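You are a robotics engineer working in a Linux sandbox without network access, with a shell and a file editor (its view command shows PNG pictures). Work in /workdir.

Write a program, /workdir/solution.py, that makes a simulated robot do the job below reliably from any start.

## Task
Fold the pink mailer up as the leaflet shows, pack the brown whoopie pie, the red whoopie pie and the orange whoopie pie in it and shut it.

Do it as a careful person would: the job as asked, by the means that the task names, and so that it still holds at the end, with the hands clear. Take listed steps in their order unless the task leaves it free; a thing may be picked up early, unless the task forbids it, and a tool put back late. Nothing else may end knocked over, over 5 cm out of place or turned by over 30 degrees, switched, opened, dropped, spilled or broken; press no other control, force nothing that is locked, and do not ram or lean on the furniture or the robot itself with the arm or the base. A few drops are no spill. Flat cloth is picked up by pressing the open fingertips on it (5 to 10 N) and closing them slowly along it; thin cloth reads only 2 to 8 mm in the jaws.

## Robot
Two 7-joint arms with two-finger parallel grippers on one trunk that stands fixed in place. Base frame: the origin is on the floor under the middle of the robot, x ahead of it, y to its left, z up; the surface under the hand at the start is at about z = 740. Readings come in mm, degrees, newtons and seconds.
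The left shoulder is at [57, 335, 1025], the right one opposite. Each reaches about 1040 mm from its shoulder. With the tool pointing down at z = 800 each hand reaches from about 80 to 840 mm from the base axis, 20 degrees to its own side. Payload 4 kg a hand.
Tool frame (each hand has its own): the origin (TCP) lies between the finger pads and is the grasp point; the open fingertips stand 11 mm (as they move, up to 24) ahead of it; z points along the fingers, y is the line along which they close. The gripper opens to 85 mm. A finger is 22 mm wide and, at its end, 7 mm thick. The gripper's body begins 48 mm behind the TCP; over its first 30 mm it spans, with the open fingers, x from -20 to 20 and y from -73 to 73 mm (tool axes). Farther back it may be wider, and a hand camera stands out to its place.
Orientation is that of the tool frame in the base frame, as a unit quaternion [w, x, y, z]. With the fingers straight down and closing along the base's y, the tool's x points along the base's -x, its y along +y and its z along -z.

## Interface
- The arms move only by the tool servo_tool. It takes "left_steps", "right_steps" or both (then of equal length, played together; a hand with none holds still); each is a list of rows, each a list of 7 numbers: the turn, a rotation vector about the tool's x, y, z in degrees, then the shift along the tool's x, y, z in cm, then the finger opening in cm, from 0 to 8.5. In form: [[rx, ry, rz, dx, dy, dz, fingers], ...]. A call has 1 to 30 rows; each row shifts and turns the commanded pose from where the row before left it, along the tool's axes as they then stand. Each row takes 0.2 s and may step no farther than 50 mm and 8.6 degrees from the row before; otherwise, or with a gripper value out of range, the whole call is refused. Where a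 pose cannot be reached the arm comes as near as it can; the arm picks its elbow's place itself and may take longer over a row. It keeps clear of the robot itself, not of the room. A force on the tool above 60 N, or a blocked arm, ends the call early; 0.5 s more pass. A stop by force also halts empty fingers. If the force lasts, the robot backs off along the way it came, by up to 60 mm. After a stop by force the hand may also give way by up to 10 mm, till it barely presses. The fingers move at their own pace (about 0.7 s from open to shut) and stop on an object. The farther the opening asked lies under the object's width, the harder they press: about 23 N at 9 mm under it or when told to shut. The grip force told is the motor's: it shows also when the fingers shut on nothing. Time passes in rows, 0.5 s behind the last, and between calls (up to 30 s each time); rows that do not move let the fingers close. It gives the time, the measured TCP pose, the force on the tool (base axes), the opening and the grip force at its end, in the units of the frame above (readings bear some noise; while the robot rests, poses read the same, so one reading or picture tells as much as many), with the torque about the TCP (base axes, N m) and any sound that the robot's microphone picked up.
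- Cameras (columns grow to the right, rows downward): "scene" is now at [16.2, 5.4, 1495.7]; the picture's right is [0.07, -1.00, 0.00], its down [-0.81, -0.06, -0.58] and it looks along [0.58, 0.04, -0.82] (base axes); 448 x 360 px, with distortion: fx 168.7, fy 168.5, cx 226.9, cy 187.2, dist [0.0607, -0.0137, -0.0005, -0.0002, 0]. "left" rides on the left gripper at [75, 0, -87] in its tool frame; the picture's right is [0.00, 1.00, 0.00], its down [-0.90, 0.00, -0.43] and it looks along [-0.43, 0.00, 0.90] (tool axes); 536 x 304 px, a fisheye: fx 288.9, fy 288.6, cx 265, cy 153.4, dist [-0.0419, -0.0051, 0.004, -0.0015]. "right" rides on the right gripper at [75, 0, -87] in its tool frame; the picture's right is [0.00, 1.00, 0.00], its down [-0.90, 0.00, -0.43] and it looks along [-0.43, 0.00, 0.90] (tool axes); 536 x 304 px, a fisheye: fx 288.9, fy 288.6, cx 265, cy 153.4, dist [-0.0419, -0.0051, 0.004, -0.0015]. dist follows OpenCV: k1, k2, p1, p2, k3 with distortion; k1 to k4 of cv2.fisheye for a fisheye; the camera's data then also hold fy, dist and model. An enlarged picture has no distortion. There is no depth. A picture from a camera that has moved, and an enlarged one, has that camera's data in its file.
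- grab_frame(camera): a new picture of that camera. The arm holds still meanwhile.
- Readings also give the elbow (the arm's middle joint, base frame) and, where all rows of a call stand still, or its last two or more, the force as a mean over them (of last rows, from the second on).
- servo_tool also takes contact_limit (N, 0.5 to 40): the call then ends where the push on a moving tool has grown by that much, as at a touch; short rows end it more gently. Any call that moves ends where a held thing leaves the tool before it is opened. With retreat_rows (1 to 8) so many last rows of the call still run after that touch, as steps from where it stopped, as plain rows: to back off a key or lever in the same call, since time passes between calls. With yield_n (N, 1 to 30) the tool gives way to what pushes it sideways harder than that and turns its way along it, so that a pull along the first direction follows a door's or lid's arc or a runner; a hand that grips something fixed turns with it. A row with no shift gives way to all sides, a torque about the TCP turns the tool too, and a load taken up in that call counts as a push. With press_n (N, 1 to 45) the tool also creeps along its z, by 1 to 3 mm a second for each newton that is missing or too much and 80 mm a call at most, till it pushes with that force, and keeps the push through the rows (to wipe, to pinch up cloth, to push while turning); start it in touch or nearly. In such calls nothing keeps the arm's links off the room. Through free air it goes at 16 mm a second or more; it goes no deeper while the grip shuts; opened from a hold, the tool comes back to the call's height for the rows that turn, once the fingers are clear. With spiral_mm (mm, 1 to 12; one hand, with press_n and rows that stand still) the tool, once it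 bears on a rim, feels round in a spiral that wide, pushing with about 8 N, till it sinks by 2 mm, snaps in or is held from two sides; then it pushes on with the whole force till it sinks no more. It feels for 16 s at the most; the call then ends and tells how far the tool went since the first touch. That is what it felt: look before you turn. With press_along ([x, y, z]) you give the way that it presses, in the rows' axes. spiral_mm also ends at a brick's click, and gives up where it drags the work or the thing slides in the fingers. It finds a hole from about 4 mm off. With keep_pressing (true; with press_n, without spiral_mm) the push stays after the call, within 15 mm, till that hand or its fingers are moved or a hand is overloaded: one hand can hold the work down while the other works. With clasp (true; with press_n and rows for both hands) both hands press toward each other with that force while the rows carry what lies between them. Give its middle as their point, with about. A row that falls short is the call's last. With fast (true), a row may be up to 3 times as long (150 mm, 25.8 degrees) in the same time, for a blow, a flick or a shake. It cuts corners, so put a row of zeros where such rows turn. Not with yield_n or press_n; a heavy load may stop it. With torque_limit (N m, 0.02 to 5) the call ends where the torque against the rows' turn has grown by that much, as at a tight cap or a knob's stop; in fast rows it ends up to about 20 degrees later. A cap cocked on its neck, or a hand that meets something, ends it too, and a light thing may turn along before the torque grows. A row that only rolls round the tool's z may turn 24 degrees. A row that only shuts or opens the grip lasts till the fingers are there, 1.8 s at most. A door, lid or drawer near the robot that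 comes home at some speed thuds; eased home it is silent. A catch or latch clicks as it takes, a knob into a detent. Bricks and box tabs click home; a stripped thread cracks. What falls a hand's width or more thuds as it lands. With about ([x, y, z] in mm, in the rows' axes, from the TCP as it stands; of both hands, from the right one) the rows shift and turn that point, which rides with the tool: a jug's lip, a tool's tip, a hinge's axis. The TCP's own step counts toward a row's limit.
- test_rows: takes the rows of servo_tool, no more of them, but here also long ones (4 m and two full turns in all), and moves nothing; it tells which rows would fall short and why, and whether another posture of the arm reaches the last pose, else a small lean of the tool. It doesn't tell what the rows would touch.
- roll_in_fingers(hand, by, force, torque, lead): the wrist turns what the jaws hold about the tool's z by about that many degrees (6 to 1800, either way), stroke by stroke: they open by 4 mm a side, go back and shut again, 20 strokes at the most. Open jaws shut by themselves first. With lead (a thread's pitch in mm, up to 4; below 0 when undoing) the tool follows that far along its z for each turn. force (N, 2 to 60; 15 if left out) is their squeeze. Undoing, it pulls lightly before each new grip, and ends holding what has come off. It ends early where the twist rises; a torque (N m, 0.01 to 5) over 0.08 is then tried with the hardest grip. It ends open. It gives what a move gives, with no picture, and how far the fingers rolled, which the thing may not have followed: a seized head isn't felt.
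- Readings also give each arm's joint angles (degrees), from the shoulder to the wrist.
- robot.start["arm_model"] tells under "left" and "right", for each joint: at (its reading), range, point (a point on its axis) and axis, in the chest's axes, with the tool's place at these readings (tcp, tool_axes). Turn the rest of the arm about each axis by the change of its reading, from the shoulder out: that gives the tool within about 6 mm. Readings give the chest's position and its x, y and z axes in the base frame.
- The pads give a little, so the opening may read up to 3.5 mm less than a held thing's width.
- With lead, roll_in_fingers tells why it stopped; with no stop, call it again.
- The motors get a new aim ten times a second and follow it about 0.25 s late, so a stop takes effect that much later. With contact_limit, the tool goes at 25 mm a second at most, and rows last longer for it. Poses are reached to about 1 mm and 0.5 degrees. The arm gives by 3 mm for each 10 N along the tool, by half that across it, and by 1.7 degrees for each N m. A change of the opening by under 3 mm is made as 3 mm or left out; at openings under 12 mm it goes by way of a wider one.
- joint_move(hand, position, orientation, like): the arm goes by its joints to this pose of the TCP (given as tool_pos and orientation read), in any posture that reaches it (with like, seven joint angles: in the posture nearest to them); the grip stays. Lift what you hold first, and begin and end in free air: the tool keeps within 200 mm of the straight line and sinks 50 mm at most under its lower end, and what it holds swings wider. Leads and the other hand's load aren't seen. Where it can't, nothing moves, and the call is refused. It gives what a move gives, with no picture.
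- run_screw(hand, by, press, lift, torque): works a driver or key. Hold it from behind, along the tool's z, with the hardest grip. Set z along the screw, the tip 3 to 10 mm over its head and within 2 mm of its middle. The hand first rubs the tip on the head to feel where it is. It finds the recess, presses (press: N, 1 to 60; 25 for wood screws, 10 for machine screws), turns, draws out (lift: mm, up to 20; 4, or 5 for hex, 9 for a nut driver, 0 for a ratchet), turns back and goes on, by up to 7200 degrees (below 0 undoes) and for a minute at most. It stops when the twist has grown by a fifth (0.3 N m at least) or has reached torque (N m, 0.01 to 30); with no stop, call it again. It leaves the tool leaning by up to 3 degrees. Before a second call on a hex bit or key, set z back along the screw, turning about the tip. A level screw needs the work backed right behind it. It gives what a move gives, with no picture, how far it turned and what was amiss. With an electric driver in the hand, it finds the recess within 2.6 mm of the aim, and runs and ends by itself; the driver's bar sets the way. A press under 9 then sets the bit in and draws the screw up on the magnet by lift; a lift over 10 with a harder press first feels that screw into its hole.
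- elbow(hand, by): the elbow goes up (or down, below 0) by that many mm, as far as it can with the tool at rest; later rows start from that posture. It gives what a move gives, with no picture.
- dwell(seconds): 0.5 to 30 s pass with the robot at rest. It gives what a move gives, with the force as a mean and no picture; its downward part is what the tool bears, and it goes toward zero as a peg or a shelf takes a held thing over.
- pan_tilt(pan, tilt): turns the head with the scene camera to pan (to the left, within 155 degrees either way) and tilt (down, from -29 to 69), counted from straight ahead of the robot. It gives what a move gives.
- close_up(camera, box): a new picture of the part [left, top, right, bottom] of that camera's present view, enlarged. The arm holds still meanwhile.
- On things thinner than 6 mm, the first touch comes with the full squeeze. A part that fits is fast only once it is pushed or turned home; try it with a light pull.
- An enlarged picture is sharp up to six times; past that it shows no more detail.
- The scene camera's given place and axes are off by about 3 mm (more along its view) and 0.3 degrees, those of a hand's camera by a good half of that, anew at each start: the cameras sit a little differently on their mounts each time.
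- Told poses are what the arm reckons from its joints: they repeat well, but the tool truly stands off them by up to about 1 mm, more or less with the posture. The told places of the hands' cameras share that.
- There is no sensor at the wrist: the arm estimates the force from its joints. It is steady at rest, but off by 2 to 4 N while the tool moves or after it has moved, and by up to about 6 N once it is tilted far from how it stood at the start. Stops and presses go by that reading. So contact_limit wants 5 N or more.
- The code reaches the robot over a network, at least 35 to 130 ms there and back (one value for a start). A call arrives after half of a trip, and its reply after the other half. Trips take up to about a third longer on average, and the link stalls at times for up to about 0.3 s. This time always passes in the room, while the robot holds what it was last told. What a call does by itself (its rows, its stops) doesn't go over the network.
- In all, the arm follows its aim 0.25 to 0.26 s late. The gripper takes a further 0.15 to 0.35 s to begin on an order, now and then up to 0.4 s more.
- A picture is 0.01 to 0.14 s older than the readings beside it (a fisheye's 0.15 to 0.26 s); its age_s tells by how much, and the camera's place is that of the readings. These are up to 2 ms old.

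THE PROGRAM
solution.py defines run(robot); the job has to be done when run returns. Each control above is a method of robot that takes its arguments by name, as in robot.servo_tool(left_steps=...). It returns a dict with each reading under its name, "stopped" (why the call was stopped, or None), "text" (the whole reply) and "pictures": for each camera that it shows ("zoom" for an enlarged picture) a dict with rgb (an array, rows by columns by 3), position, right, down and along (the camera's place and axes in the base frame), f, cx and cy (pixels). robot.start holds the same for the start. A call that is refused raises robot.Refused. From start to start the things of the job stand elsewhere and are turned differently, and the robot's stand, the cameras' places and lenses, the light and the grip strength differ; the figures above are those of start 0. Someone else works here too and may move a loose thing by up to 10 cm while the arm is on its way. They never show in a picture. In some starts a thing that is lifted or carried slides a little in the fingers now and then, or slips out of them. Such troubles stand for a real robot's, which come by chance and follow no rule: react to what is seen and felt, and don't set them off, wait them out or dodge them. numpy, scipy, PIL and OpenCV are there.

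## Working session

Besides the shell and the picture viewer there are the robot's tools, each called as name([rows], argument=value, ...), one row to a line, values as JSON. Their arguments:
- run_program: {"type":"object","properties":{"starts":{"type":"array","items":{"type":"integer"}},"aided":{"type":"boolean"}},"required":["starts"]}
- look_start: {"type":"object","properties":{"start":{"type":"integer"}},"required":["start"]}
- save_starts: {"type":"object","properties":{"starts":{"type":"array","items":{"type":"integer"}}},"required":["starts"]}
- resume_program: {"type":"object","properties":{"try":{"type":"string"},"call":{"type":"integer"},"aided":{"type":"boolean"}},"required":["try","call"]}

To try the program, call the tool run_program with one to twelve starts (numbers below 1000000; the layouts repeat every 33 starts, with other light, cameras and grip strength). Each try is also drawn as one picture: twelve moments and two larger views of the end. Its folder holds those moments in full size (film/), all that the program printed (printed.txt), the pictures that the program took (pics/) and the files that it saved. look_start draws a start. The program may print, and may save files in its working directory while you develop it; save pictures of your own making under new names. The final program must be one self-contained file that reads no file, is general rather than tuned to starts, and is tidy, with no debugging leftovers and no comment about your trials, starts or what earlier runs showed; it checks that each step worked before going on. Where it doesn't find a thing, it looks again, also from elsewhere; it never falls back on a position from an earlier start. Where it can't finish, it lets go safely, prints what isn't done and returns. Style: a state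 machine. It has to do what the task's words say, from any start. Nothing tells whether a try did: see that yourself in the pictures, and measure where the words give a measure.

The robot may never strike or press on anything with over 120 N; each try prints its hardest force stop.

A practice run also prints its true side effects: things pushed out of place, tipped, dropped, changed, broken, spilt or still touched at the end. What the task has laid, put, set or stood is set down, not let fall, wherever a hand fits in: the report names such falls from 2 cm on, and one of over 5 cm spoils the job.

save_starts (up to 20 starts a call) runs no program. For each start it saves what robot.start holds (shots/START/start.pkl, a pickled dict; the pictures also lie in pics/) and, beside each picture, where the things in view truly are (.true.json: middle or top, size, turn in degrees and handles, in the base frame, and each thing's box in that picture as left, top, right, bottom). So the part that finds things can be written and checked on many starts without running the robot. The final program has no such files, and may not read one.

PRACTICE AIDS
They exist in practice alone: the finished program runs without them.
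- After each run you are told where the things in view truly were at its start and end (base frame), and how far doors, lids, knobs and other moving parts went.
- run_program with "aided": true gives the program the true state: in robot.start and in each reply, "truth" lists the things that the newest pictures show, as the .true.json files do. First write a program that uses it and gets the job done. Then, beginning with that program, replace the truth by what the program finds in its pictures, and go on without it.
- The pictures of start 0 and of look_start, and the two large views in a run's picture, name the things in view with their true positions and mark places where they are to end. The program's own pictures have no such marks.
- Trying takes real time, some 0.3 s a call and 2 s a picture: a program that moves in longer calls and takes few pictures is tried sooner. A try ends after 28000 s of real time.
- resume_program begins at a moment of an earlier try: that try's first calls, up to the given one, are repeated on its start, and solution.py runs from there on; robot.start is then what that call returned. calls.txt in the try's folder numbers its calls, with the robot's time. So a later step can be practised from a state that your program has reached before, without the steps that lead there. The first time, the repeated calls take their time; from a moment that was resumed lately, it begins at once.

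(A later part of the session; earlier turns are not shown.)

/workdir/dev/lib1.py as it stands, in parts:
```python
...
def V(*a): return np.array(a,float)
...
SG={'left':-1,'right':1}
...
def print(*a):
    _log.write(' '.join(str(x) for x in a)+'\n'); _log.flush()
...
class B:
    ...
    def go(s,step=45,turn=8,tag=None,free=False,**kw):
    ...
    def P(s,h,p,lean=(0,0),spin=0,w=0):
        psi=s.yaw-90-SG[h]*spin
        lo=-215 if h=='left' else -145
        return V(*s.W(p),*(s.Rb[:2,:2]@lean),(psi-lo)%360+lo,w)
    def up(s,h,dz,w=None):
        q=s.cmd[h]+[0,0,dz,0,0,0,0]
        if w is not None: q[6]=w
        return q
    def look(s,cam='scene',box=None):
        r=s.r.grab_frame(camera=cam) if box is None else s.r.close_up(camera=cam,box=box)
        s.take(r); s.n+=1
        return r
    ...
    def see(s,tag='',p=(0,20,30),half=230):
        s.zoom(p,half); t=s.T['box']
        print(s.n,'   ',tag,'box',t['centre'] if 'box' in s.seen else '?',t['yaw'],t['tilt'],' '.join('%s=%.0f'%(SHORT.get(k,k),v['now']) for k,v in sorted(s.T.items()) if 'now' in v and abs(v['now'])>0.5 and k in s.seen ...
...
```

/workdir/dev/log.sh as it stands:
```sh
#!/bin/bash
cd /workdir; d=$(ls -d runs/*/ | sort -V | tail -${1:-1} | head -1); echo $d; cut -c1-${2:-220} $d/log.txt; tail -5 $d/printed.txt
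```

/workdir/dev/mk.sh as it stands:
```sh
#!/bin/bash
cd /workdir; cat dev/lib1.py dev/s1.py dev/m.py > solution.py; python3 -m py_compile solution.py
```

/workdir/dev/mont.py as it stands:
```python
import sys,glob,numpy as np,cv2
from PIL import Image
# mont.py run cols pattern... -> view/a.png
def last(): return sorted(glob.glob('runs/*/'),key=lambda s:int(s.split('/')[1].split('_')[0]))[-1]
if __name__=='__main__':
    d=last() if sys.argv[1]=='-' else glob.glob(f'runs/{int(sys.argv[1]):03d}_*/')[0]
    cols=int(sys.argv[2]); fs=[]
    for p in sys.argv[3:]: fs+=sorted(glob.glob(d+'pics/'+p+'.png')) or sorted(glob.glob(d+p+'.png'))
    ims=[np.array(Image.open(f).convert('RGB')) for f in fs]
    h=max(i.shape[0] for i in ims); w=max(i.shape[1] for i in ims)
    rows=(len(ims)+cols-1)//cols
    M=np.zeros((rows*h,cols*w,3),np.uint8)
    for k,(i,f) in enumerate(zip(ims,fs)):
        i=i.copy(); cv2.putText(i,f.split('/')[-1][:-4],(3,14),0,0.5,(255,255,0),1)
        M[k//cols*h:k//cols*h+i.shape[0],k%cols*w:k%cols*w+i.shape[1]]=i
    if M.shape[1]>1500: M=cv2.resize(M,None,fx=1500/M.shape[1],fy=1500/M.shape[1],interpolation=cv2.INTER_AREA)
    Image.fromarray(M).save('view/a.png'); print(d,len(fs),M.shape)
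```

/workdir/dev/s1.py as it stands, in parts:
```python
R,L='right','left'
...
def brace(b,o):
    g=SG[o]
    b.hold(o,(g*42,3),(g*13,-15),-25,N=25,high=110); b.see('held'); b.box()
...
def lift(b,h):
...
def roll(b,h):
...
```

resume_program(try="040_start17", call=142, aided=true)

```text
start 17: the program ran to its end; ended at 298 s after 15 calls; force stops 0; side effects: pie box is still touched; picture: runs/041_start17/film.png
truly, at the start (base frame, mm): pink mailer middle [457.0, -144.0, 741.0], turned -88.0 degrees; brown whoopie pie middle [658.0, 90.0, 766.0], turned 121.0 degrees; pink mailer inside top [461.0, -144.0, 743.0], turned -88.0 degrees; red whoopie pie middle [599.0, 150.0, 766.0], turned 135.0 degrees; orange whoopie pie middle [540.0, 209.0, 766.0], turned 149.0 degrees; berry cream round middle [670.0, 328.0, 750.0], turned 90.0 degrees; pink mailer right outer wall middle [461.0, -277.0, 741.0], turned to -0.0 degrees (shut 90.0, open 0.0); pink mailer right back ear middle [539.0, -265.0, 741.0], turned to 0.0 degrees (shut 90.0, open 0.0); pink mailer right wall top middle [461.0, -309.0, 741.0], turned to -0.0 degrees (shut 90.0, open 0.0); serving board middle [599.0, 150.0, 745.0], turned 135.0 degrees; vanilla cream round middle [671.0, 412.0, 750.0], turned 90.0 degrees; pink mailer back wall middle [538.0, -142.0, 741.0], turned to -0.0 degrees (shut 90.0, open 0.0); pink mailer right inner wall middle [462.0, -341.0, 741.0], turned to -0.0 degrees (shut 90.0, open 0.0); pink mailer right front ear middle [381.0, -269.0, 741.0], turned to -0.0 degrees (shut 90.0, open 0.0); pink mailer right lid wing middle [620.0, -253.0, 741.0], turned to 0.0 degrees (shut 90.0, open 0.0); pink mailer front wall middle [377.0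, -147.0, 741.0], turned to 0.0 degrees (shut 90.0, open 0.0)
truly, at the end (base frame, mm): pink mailer middle [500.0, -180.0, 741.0], turned -90.0 degrees; brown whoopie pie middle [658.0, 90.0, 766.0], turned 121.0 degrees; pink mailer inside top [504.0, -180.0, 743.0], turned -90.0 degrees; red whoopie pie middle [599.0, 150.0, 766.0], turned 135.0 degrees; orange whoopie pie middle [540.0, 209.0, 766.0], turned 149.0 degrees; pink mailer right wall top middle [499.0, -280.0, 799.0], turned to 94.4 degrees (shut 90.0, open 0.0); pink mailer left front ear middle [470.0, -78.0, 770.0], turned to 85.1 degrees (shut 90.0, open 0.0); pink mailer left back ear middle [529.0, -78.0, 770.0], turned to 86.5 degrees (shut 90.0, open 0.0); pink mailer front wall middle [447.0, -179.0, 770.0], turned to 88.6 degrees (shut 90.0, open 0.0); pink mailer back wall middle [552.0, -180.0, 771.0], turned to 88.5 degrees (shut 90.0, open 0.0); pink mailer right lid wing middle [570.0, -293.0, 846.0], turned to 1.1 degrees (shut 90.0, open 0.0); pink mailer right inner wall middle [499.0, -276.0, 771.0], turned to 84.9 degrees (shut 90.0, open 0.0); pink mailer right outer wall middle [499.0, -283.0, 771.0], turned to 89.5 degrees (shut 90.0, open 0.0); pink mailer right front ear middle [470.0, -280.0, 770.0], turned to 89.4 degrees (shut 90.0, open 0.0); pink mailer right back ear middle [529.0, -280.0, 770.0], turned to 89.4 degrees (shut 90.0, open 0.0); pink mailer left outer wall middle [500.0, -47.0, 742.0], turned to 0.6 degrees (shut 90.0, open 0.0)
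truly, parts that move: pink mailer right outer wall turns from 90 (shut) to 0 (open) degrees: -0 at the start, -0 to 90.4 on the way, 89.5 at the end; pink mailer right back ear turns from 90 (shut) to 0 (open) degrees: 0 at the start, -38.5 to 146.9 on the way, 89.4 at the end; pink mailer right wall top turns from 90 (shut) to 0 (open) degrees: -0 at the start, -3.1 to 99 on the way, 94.4 at the end; pink mailer back wall turns from 90 (shut) to 0 (open) degrees: -0 at the start, -0 to 88.5 on the way, 88.5 at the end; pink mailer right inner wall turns from 90 (shut) to 0 (open) degrees: -0 at the start, -4.3 to 107.4 on the way, 84.9 at the end; pink mailer right front ear turns from 90 (shut) to 0 (open) degrees: -0 at the start, -38.1 to 147.4 on the way, 89.4 at the end; pink mailer right lid wing turns from 90 (shut) to 0 (open) degrees: 0 at the start, 0 to 1.2 on the way, 1.1 at the end; pink mailer front wall turns from 90 (shut) to 0 (open) degrees: 0 at the start, 0 to 94 on the way, 88.6 at the end
```

```bash
cd /workdir && dev/log.sh 1 450 | sed 's/box \[[^]]*\]//; s/Lbe.*Rfe=..//'; python3 dev/mont.py - 4 '*zoom'
```

```text
runs/041_start17/
2       -90.0 0 B=86 F=87  Ri=101 Rw=1 Ro=90 Rt=78
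['stopped', 'text', 't', 'left_tool_pos', 'left_orientation', 'left_contact_force', 'left_still pressing with', 'left_wrist_torque', 'left_width', 'left_grip_force', 'left_joint angles', 'left_elbow', 'right_tool_pos', 'right_orientation', 'right_contact_force', 'right_wrist_torque', 'right_width', 'right_grip_force', 'right_joint angles', 'right_elbow', 'chest position', 'chest axes', 'head pan, tilt', '4.92 times; it has an f, cx and cy of its 
   TEXT ['heard: click']
4 press r t292 tip [98.2  3.2 64. ] err [0.2 0.1 1. ] F [ 0.6 -0.4  1.8] w 0.0 19.1 q7 106.3 
5       -90.0 0 B=87 F=88  Ri=99 Rw=1 Ro=90 Rt=81
6 press r t294 tip [97.9  3.1 63.5] err [-0.  -0.   2.5] F [ 1.1 -0.1  6.4] w 0.0 17.0 q7 106.1 
7       -90.0 0 B=88 F=89  Ri=99 Rw=1 Ro=90 Rt=81
8 press r t294 tip [98.   3.1 63.1] err [-0.  -0.   4.1] F [ 1.1 -0.5  8.3] w 0.0 16.9 q7 106.0 
9       -90.0 0 B=88 F=89  Ri=96 Rw=1 Ro=90 Rt=83
10 press r t296 tip [97.8  3.  62.6] err [-0.1 -0.1  5.6] F [-0.6 -1.5 12.5] w 0.0 16.8 q7 106.0 
11       -90.0 0 B=88 F=89  Ri=89 Rw=1 Ro=90 Rt=90
12 press r t297 tip [97.3  3.  62.1] err [-0.7 -0.1  7.1] F [-0.5 -1.2 16. ] w 0.0 16.9 q7 105.8 
13       -90.0 0 B=88 F=89  Ri=85 Rw=1 Ro=90 Rt=94
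15     off  -90.0 0 B=88 F=89  Ri=85 Rw=1 Ro=90 Rt=94
runs/041_start17/ 8 (599, 1500, 3)
```

```bash
cd /workdir
cat >> dev/s1.py <<'E'
def seat(b,h):
    g=SG[h]; l=(0,-12)
    b.go(**{h:[b.up(h,0,22)]*2},tag='open'); b.see('open',(g*90,0,30),130)
    b.go(**{h:[b.P(h,[g*100,3,85],l,0,22),b.P(h,[g*98,3,85],l,0,0),b.P(h,[g*98,3,70],l,0,0)]})
    b.go(**{h:[b.P(h,[g*98,3,57],l,0,0)]},step=3,tag='press'); b.go(**{h:[b.up(h,40)]}); b.see('seated',(g*90,0,30),130)
E
cat > dev/m.py <<'E'
def main(b):
    b.go(left=[b.up(L,130),b.P(L,[-240,28,130],(0,0),90)],right=[b.P(R,[100,0,130],(13,-15),-25)],free=True)
    brace(b,R); lift(b,L); roll(b,L); seat(b,L)
    b.go(right=[b.up(R,130),b.P(R,[250,0,200],(20,0),0)],left=[b.up(L,80)],free=True)
    b.look(); c=V(*b.T['brown whoopie pie']['centre']); p=b.L(c); print(b.T['brown whoopie pie'])
    b.go(left=[b.P(L,p+[0,-25,90],(0,0),0,85)]); b.look('left'); b.look('left',[180,40,350,210])
E
dev/mk.sh; tail -1 runs/041_start17/calls.txt
```

```text
157 297.7 s close_up
```

resume_program(try="041_start17", call=157, aided=true)

```text
start 17: the program ran to its end; ended at 399 s after 55 calls; force stops 1, the hardest at 67 N; side effects: none; picture: runs/042_start17/film.png
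truly, at the start (base frame, mm): pink mailer middle [457.0, -144.0, 741.0], turned -88.0 degrees; brown whoopie pie middle [658.0, 90.0, 766.0], turned 121.0 degrees; pink mailer inside top [461.0, -144.0, 743.0], turned -88.0 degrees; red whoopie pie middle [599.0, 150.0, 766.0], turned 135.0 degrees; orange whoopie pie middle [540.0, 209.0, 766.0], turned 149.0 degrees; berry cream round middle [670.0, 328.0, 750.0], turned 90.0 degrees; pink mailer right outer wall middle [461.0, -277.0, 741.0], turned to -0.0 degrees (shut 90.0, open 0.0); pink mailer right back ear middle [539.0, -265.0, 741.0], turned to 0.0 degrees (shut 90.0, open 0.0); pink mailer right wall top middle [461.0, -309.0, 741.0], turned to -0.0 degrees (shut 90.0, open 0.0); serving board middle [599.0, 150.0, 745.0], turned 135.0 degrees; vanilla cream round middle [671.0, 412.0, 750.0], turned 90.0 degrees; pink mailer back wall middle [538.0, -142.0, 741.0], turned to -0.0 degrees (shut 90.0, open 0.0); pink mailer right inner wall middle [462.0, -341.0, 741.0], turned to -0.0 degrees (shut 90.0, open 0.0); pink mailer right front ear middle [381.0, -269.0, 741.0], turned to -0.0 degrees (shut 90.0, open 0.0); pink mailer right lid wing middle [620.0, -253.0, 741.0], turned to 0.0 degrees (shut 90.0, open 0.0); pink mailer front wall middle [377.0, -147.0, 741.0], turned to 0.0 degrees (shut 90.0, open 0.0)
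truly, at the end (base frame, mm): pink mailer middle [498.0, -179.0, 741.0], turned -91.0 degrees; brown whoopie pie middle [658.0, 90.0, 766.0], turned 121.0 degrees; pink mailer inside top [502.0, -179.0, 743.0], turned -91.0 degrees; red whoopie pie middle [599.0, 150.0, 766.0], turned 135.0 degrees; orange whoopie pie middle [540.0, 209.0, 766.0], turned 149.0 degrees; serving board middle [599.0, 150.0, 745.0], turned 135.0 degrees; pink mailer left lid wing middle [570.0, -67.0, 846.0], turned to 0.7 degrees (shut 90.0, open 0.0); pink mailer right lid wing middle [568.0, -293.0, 846.0], turned to 1.0 degrees (shut 90.0, open 0.0); pink mailer left inner wall middle [499.0, -53.0, 819.0], turned to 2.0 degrees (shut 90.0, open 0.0); pink mailer left wall top middle [499.0, -41.0, 790.0], turned to 58.8 degrees (shut 90.0, open 0.0); pink mailer right wall top middle [497.0, -280.0, 799.0], turned to 94.1 degrees (shut 90.0, open 0.0); pink mailer left back ear middle [529.0, -79.0, 770.0], turned to 86.7 degrees (shut 90.0, open 0.0); pink mailer left outer wall middle [499.0, -58.0, 764.0], turned to 51.6 degrees (shut 90.0, open 0.0); pink mailer right outer wall middle [497.0, -283.0, 771.0], turned to 89.5 degrees (shut 90.0, open 0.0); pink mailer right back ear middle [527.0, -280.0, 770.0], turned to 89.4 degrees (shut 90.0, open 0.0); pink mailer right inner wall middle [497.0, -276.0, 771.0], turned to 85.2 degrees (shut 90.0, open 0.0)
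truly, parts that move: pink mailer right outer wall turns from 90 (shut) to 0 (open) degrees: -0 at the start, -0 to 90 on the way, 89.5 at the end; pink mailer right back ear turns from 90 (shut) to 0 (open) degrees: 0 at the start, 0 to 89.4 on the way, 89.4 at the end; pink mailer right wall top turns from 90 (shut) to 0 (open) degrees: -0 at the start, -0 to 94.4 on the way, 94.1 at the end; pink mailer back wall turns from 90 (shut) to 0 (open) degrees: -0 at the start, -0 to 88.9 on the way, 88.9 at the end; pink mailer right inner wall turns from 90 (shut) to 0 (open) degrees: -0 at the start, -0 to 101.2 on the way, 85.2 at the end; pink mailer right front ear turns from 90 (shut) to 0 (open) degrees: -0 at the start, -0 to 89.5 on the way, 89.4 at the end; pink mailer right lid wing turns from 90 (shut) to 0 (open) degrees: 0 at the start, 0 to 1.1 on the way, 1 at the end; pink mailer front wall turns from 90 (shut) to 0 (open) degrees: 0 at the start, 0 to 91.3 on the way, 90.5 at the end
```

```bash
cd /workdir && dev/log.sh 1 300 | grep -v "tip \[" | sed 's/box \[[^]]*\]//; s/ R[a-z]*=[-0-9]*//g'; ls runs/042*/pics | tail -12; tail -1 runs/042*/calls.txt
```

```text
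runs/042_start17/
   TEXT ['stops so far: 1, the hardest at 67 N', 'stopped in row 3 (right hand): the force on the tool passed its limit at 67 N (the readings are from after the stop); the commanded pose is now the measured one']
   TEXT ['stops so far: 1, the hardest at 67 N']
7     held  -90.0 0 B=89 F=91 Lbe=86 Lfe=85 Lw=1 Lid=-20
   TEXT ['stops so far: 1, the hardest at 67 N']
   TEXT ['stops so far: 1, the hardest at 67 N']
   TEXT ['stops so far: 1, the hardest at 67 N']
   TEXT ['stops so far: 1, the hardest at 67 N']
   TEXT ['stops so far: 1, the hardest at 67 N']
   TEXT ['stops so far: 1, the hardest at 67 N']
   TEXT ['stops so far: 1, the hardest at 67 N']
   TEXT ['stops so far: 1, the hardest at 67 N']
   TEXT ['stops so far: 1, the hardest at 67 N']
17     22  -90.0 0 B=89 F=91 Lbe=86 Lfe=85 Li=8 Lw=1 Lo=16 Lt=9 Lid=-20
   TEXT ['stops so far: 1, the hardest at 67 N']
19     55  -90.0 0 B=89 F=91 Lbe=87 Lfe=88 Lw=1 Lo=54 Lid=-20
   TEXT ['stops so far: 1, the hardest at 67 N']
21     90  -90.0 0 B=89 F=91 Lbe=90 Lfe=90 Li=-1 Lw=1 Lo=90 Lid=-20
   TEXT ['stops so far: 1, the hardest at 67 N']
24     45  -90.0 0 B=89 F=91 Lbe=90 Lfe=90 Li=13 Lw=1 Lo=90 Lt=30 Lid=-20
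   TEXT ['stops so far: 1, the hardest at 67 N']
26     85  -90.0 0 B=89 F=91 Lbe=90 Lfe=90 Li=7 Lw=1 Lo=90 Lt=59 Lid=-20
   TEXT ['stops so far: 1, the hardest at 67 N']
29     rest  -90.0 0 B=89 F=91 Lbe=87 Lfe=87 Li=2 Lw=1 Lo=51 Lt=33 Lid=-20
   TEXT ['stops so far: 1, the hardest at 67 N']
   TEXT ['stops so far: 1, the hardest at 67 N']
32     in  -90.0 0 B=89 F=91 Lbe=87 Lfe=88 Li=2 Lw=1 Lo=64 Lt=33 Lid=-20
   TEXT ['stops so far: 1, the hardest at 67 N']
34     up  -90.0 0 B=89 F=91 Lbe=90 Lfe=90 Li=5 Lw=1 Lo=90 Lt=46 Lid=-20
   TEXT ['stops so far: 1, the hardest at 67 N']
36     turn  -90.0 0 B=89 F=89 Lbe=89 Lfe=89 Li=5 Lw=1 Lo=88 Lt=68 Lid=-20
   TEXT ['stops so far: 1, the hardest at 67 N']
38     flat  -90.0 0 B=89 F=87 Lbe=89 Lfe=89 Li=5 Lw=1 Lo=87 Lt=74 Lid=-20
   TEXT ['stops so far: 1, the hardest at 67 N']
40     down  -91.0 0 B=89 F=90 Lbe=90 Lfe=90 Li=8 Lw=1 Lo=90 Lt=98 Lid=-20
   TEXT ['stops so far: 1, the hardest at 67 N', 'stopped in row 5 (left hand): the held thing left the tool; the commanded pose is now the measured one']
42     close  -90.0 0 B=89 F=91 Lbe=89 Lfe=89 Li=6 Lw=1 Lo=89 Lt=98 Lid=-20
   TEXT ['stops so far: 1, the hardest at 67 N']
44     shut  -90.0 0 B=89 F=91 Lbe=89 Lfe=89 Li=10 Lw=1 Lo=88 Lt=99 Lid=-20
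   TEXT ['stops so far: 1, the hardest at 67 N']
46     open  -90.0 0 B=89 F=91 Lbe=89 Lfe=89 Li=7 Lw=1 Lo=88 Lt=98 Lid=-20
   TEXT ['stops so far: 1, the hardest at 67 N', 'stopped in row 4 (left hand): the held thing left the tool; the commanded pose is now the measured one']
   TEXT ['stops so far: 1, the hardest at 67 N']
   TEXT ['stops so far: 1, the hardest at 67 N']
50     seated  -90.0 0 B=89 F=91 Lbe=87 Lfe=88 Li=2 Lw=1 Lo=63 Lt=69 Lid=-20
   TEXT ['stops so far: 1, the hardest at 67 N']
{'name': 'brown whoopie pie', 'centre': [658.0, 90.0, 766.0], 'size': [53.0, 53.0, 33.0], 'yaw': 121.0, 'tilt': 0, 'foot_top_z': [750.0, 783.0]}
   TEXT ['stops so far: 1, the hardest at 67 N']
243_zoom.json
243_zoom.png
246_zoom.json
246_zoom.png
250_zoom.json
250_zoom.png
252_scene.json
252_scene.png
254_left.json
254_left.png
255_zoom.json
255_zoom.png
212 399.1 s close_up
```

```bash
cd /workdir; ls; ls dev runs
```

```text
__pycache__
dev
pics
runs
shots
solution.py
start0
view
dev:
clear.py
e1.py
e10.py
e11.py
e2.py
e3.py
e4.py
e5.py
e6.py
e7.py
e8.py
e9.py
geo.py
handview.py
kin.py
lib0.py
lib1.py
log.sh
m.py
mk.sh
mont.py
rect.py
s1.py
tables.py

runs:
002_start1
004_start3
005_start3
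006_start3
007_start3
008_start3
009_start4
010_start4
011_start32
012_start32
013_start32
014_start65
015_start9
016_start9
017_start9
018_start17
019_start17
020_start17
021_start19
022_start17
023_start17
024_start17
025_start17
026_start13
027_start17
028_start17
029_start17
030_start17
031_start17
032_start17
033_start17
034_start17
035_start17
036_start17
037_start17
038_start17
039_start17
040_start17
041_start17
042_start17
```

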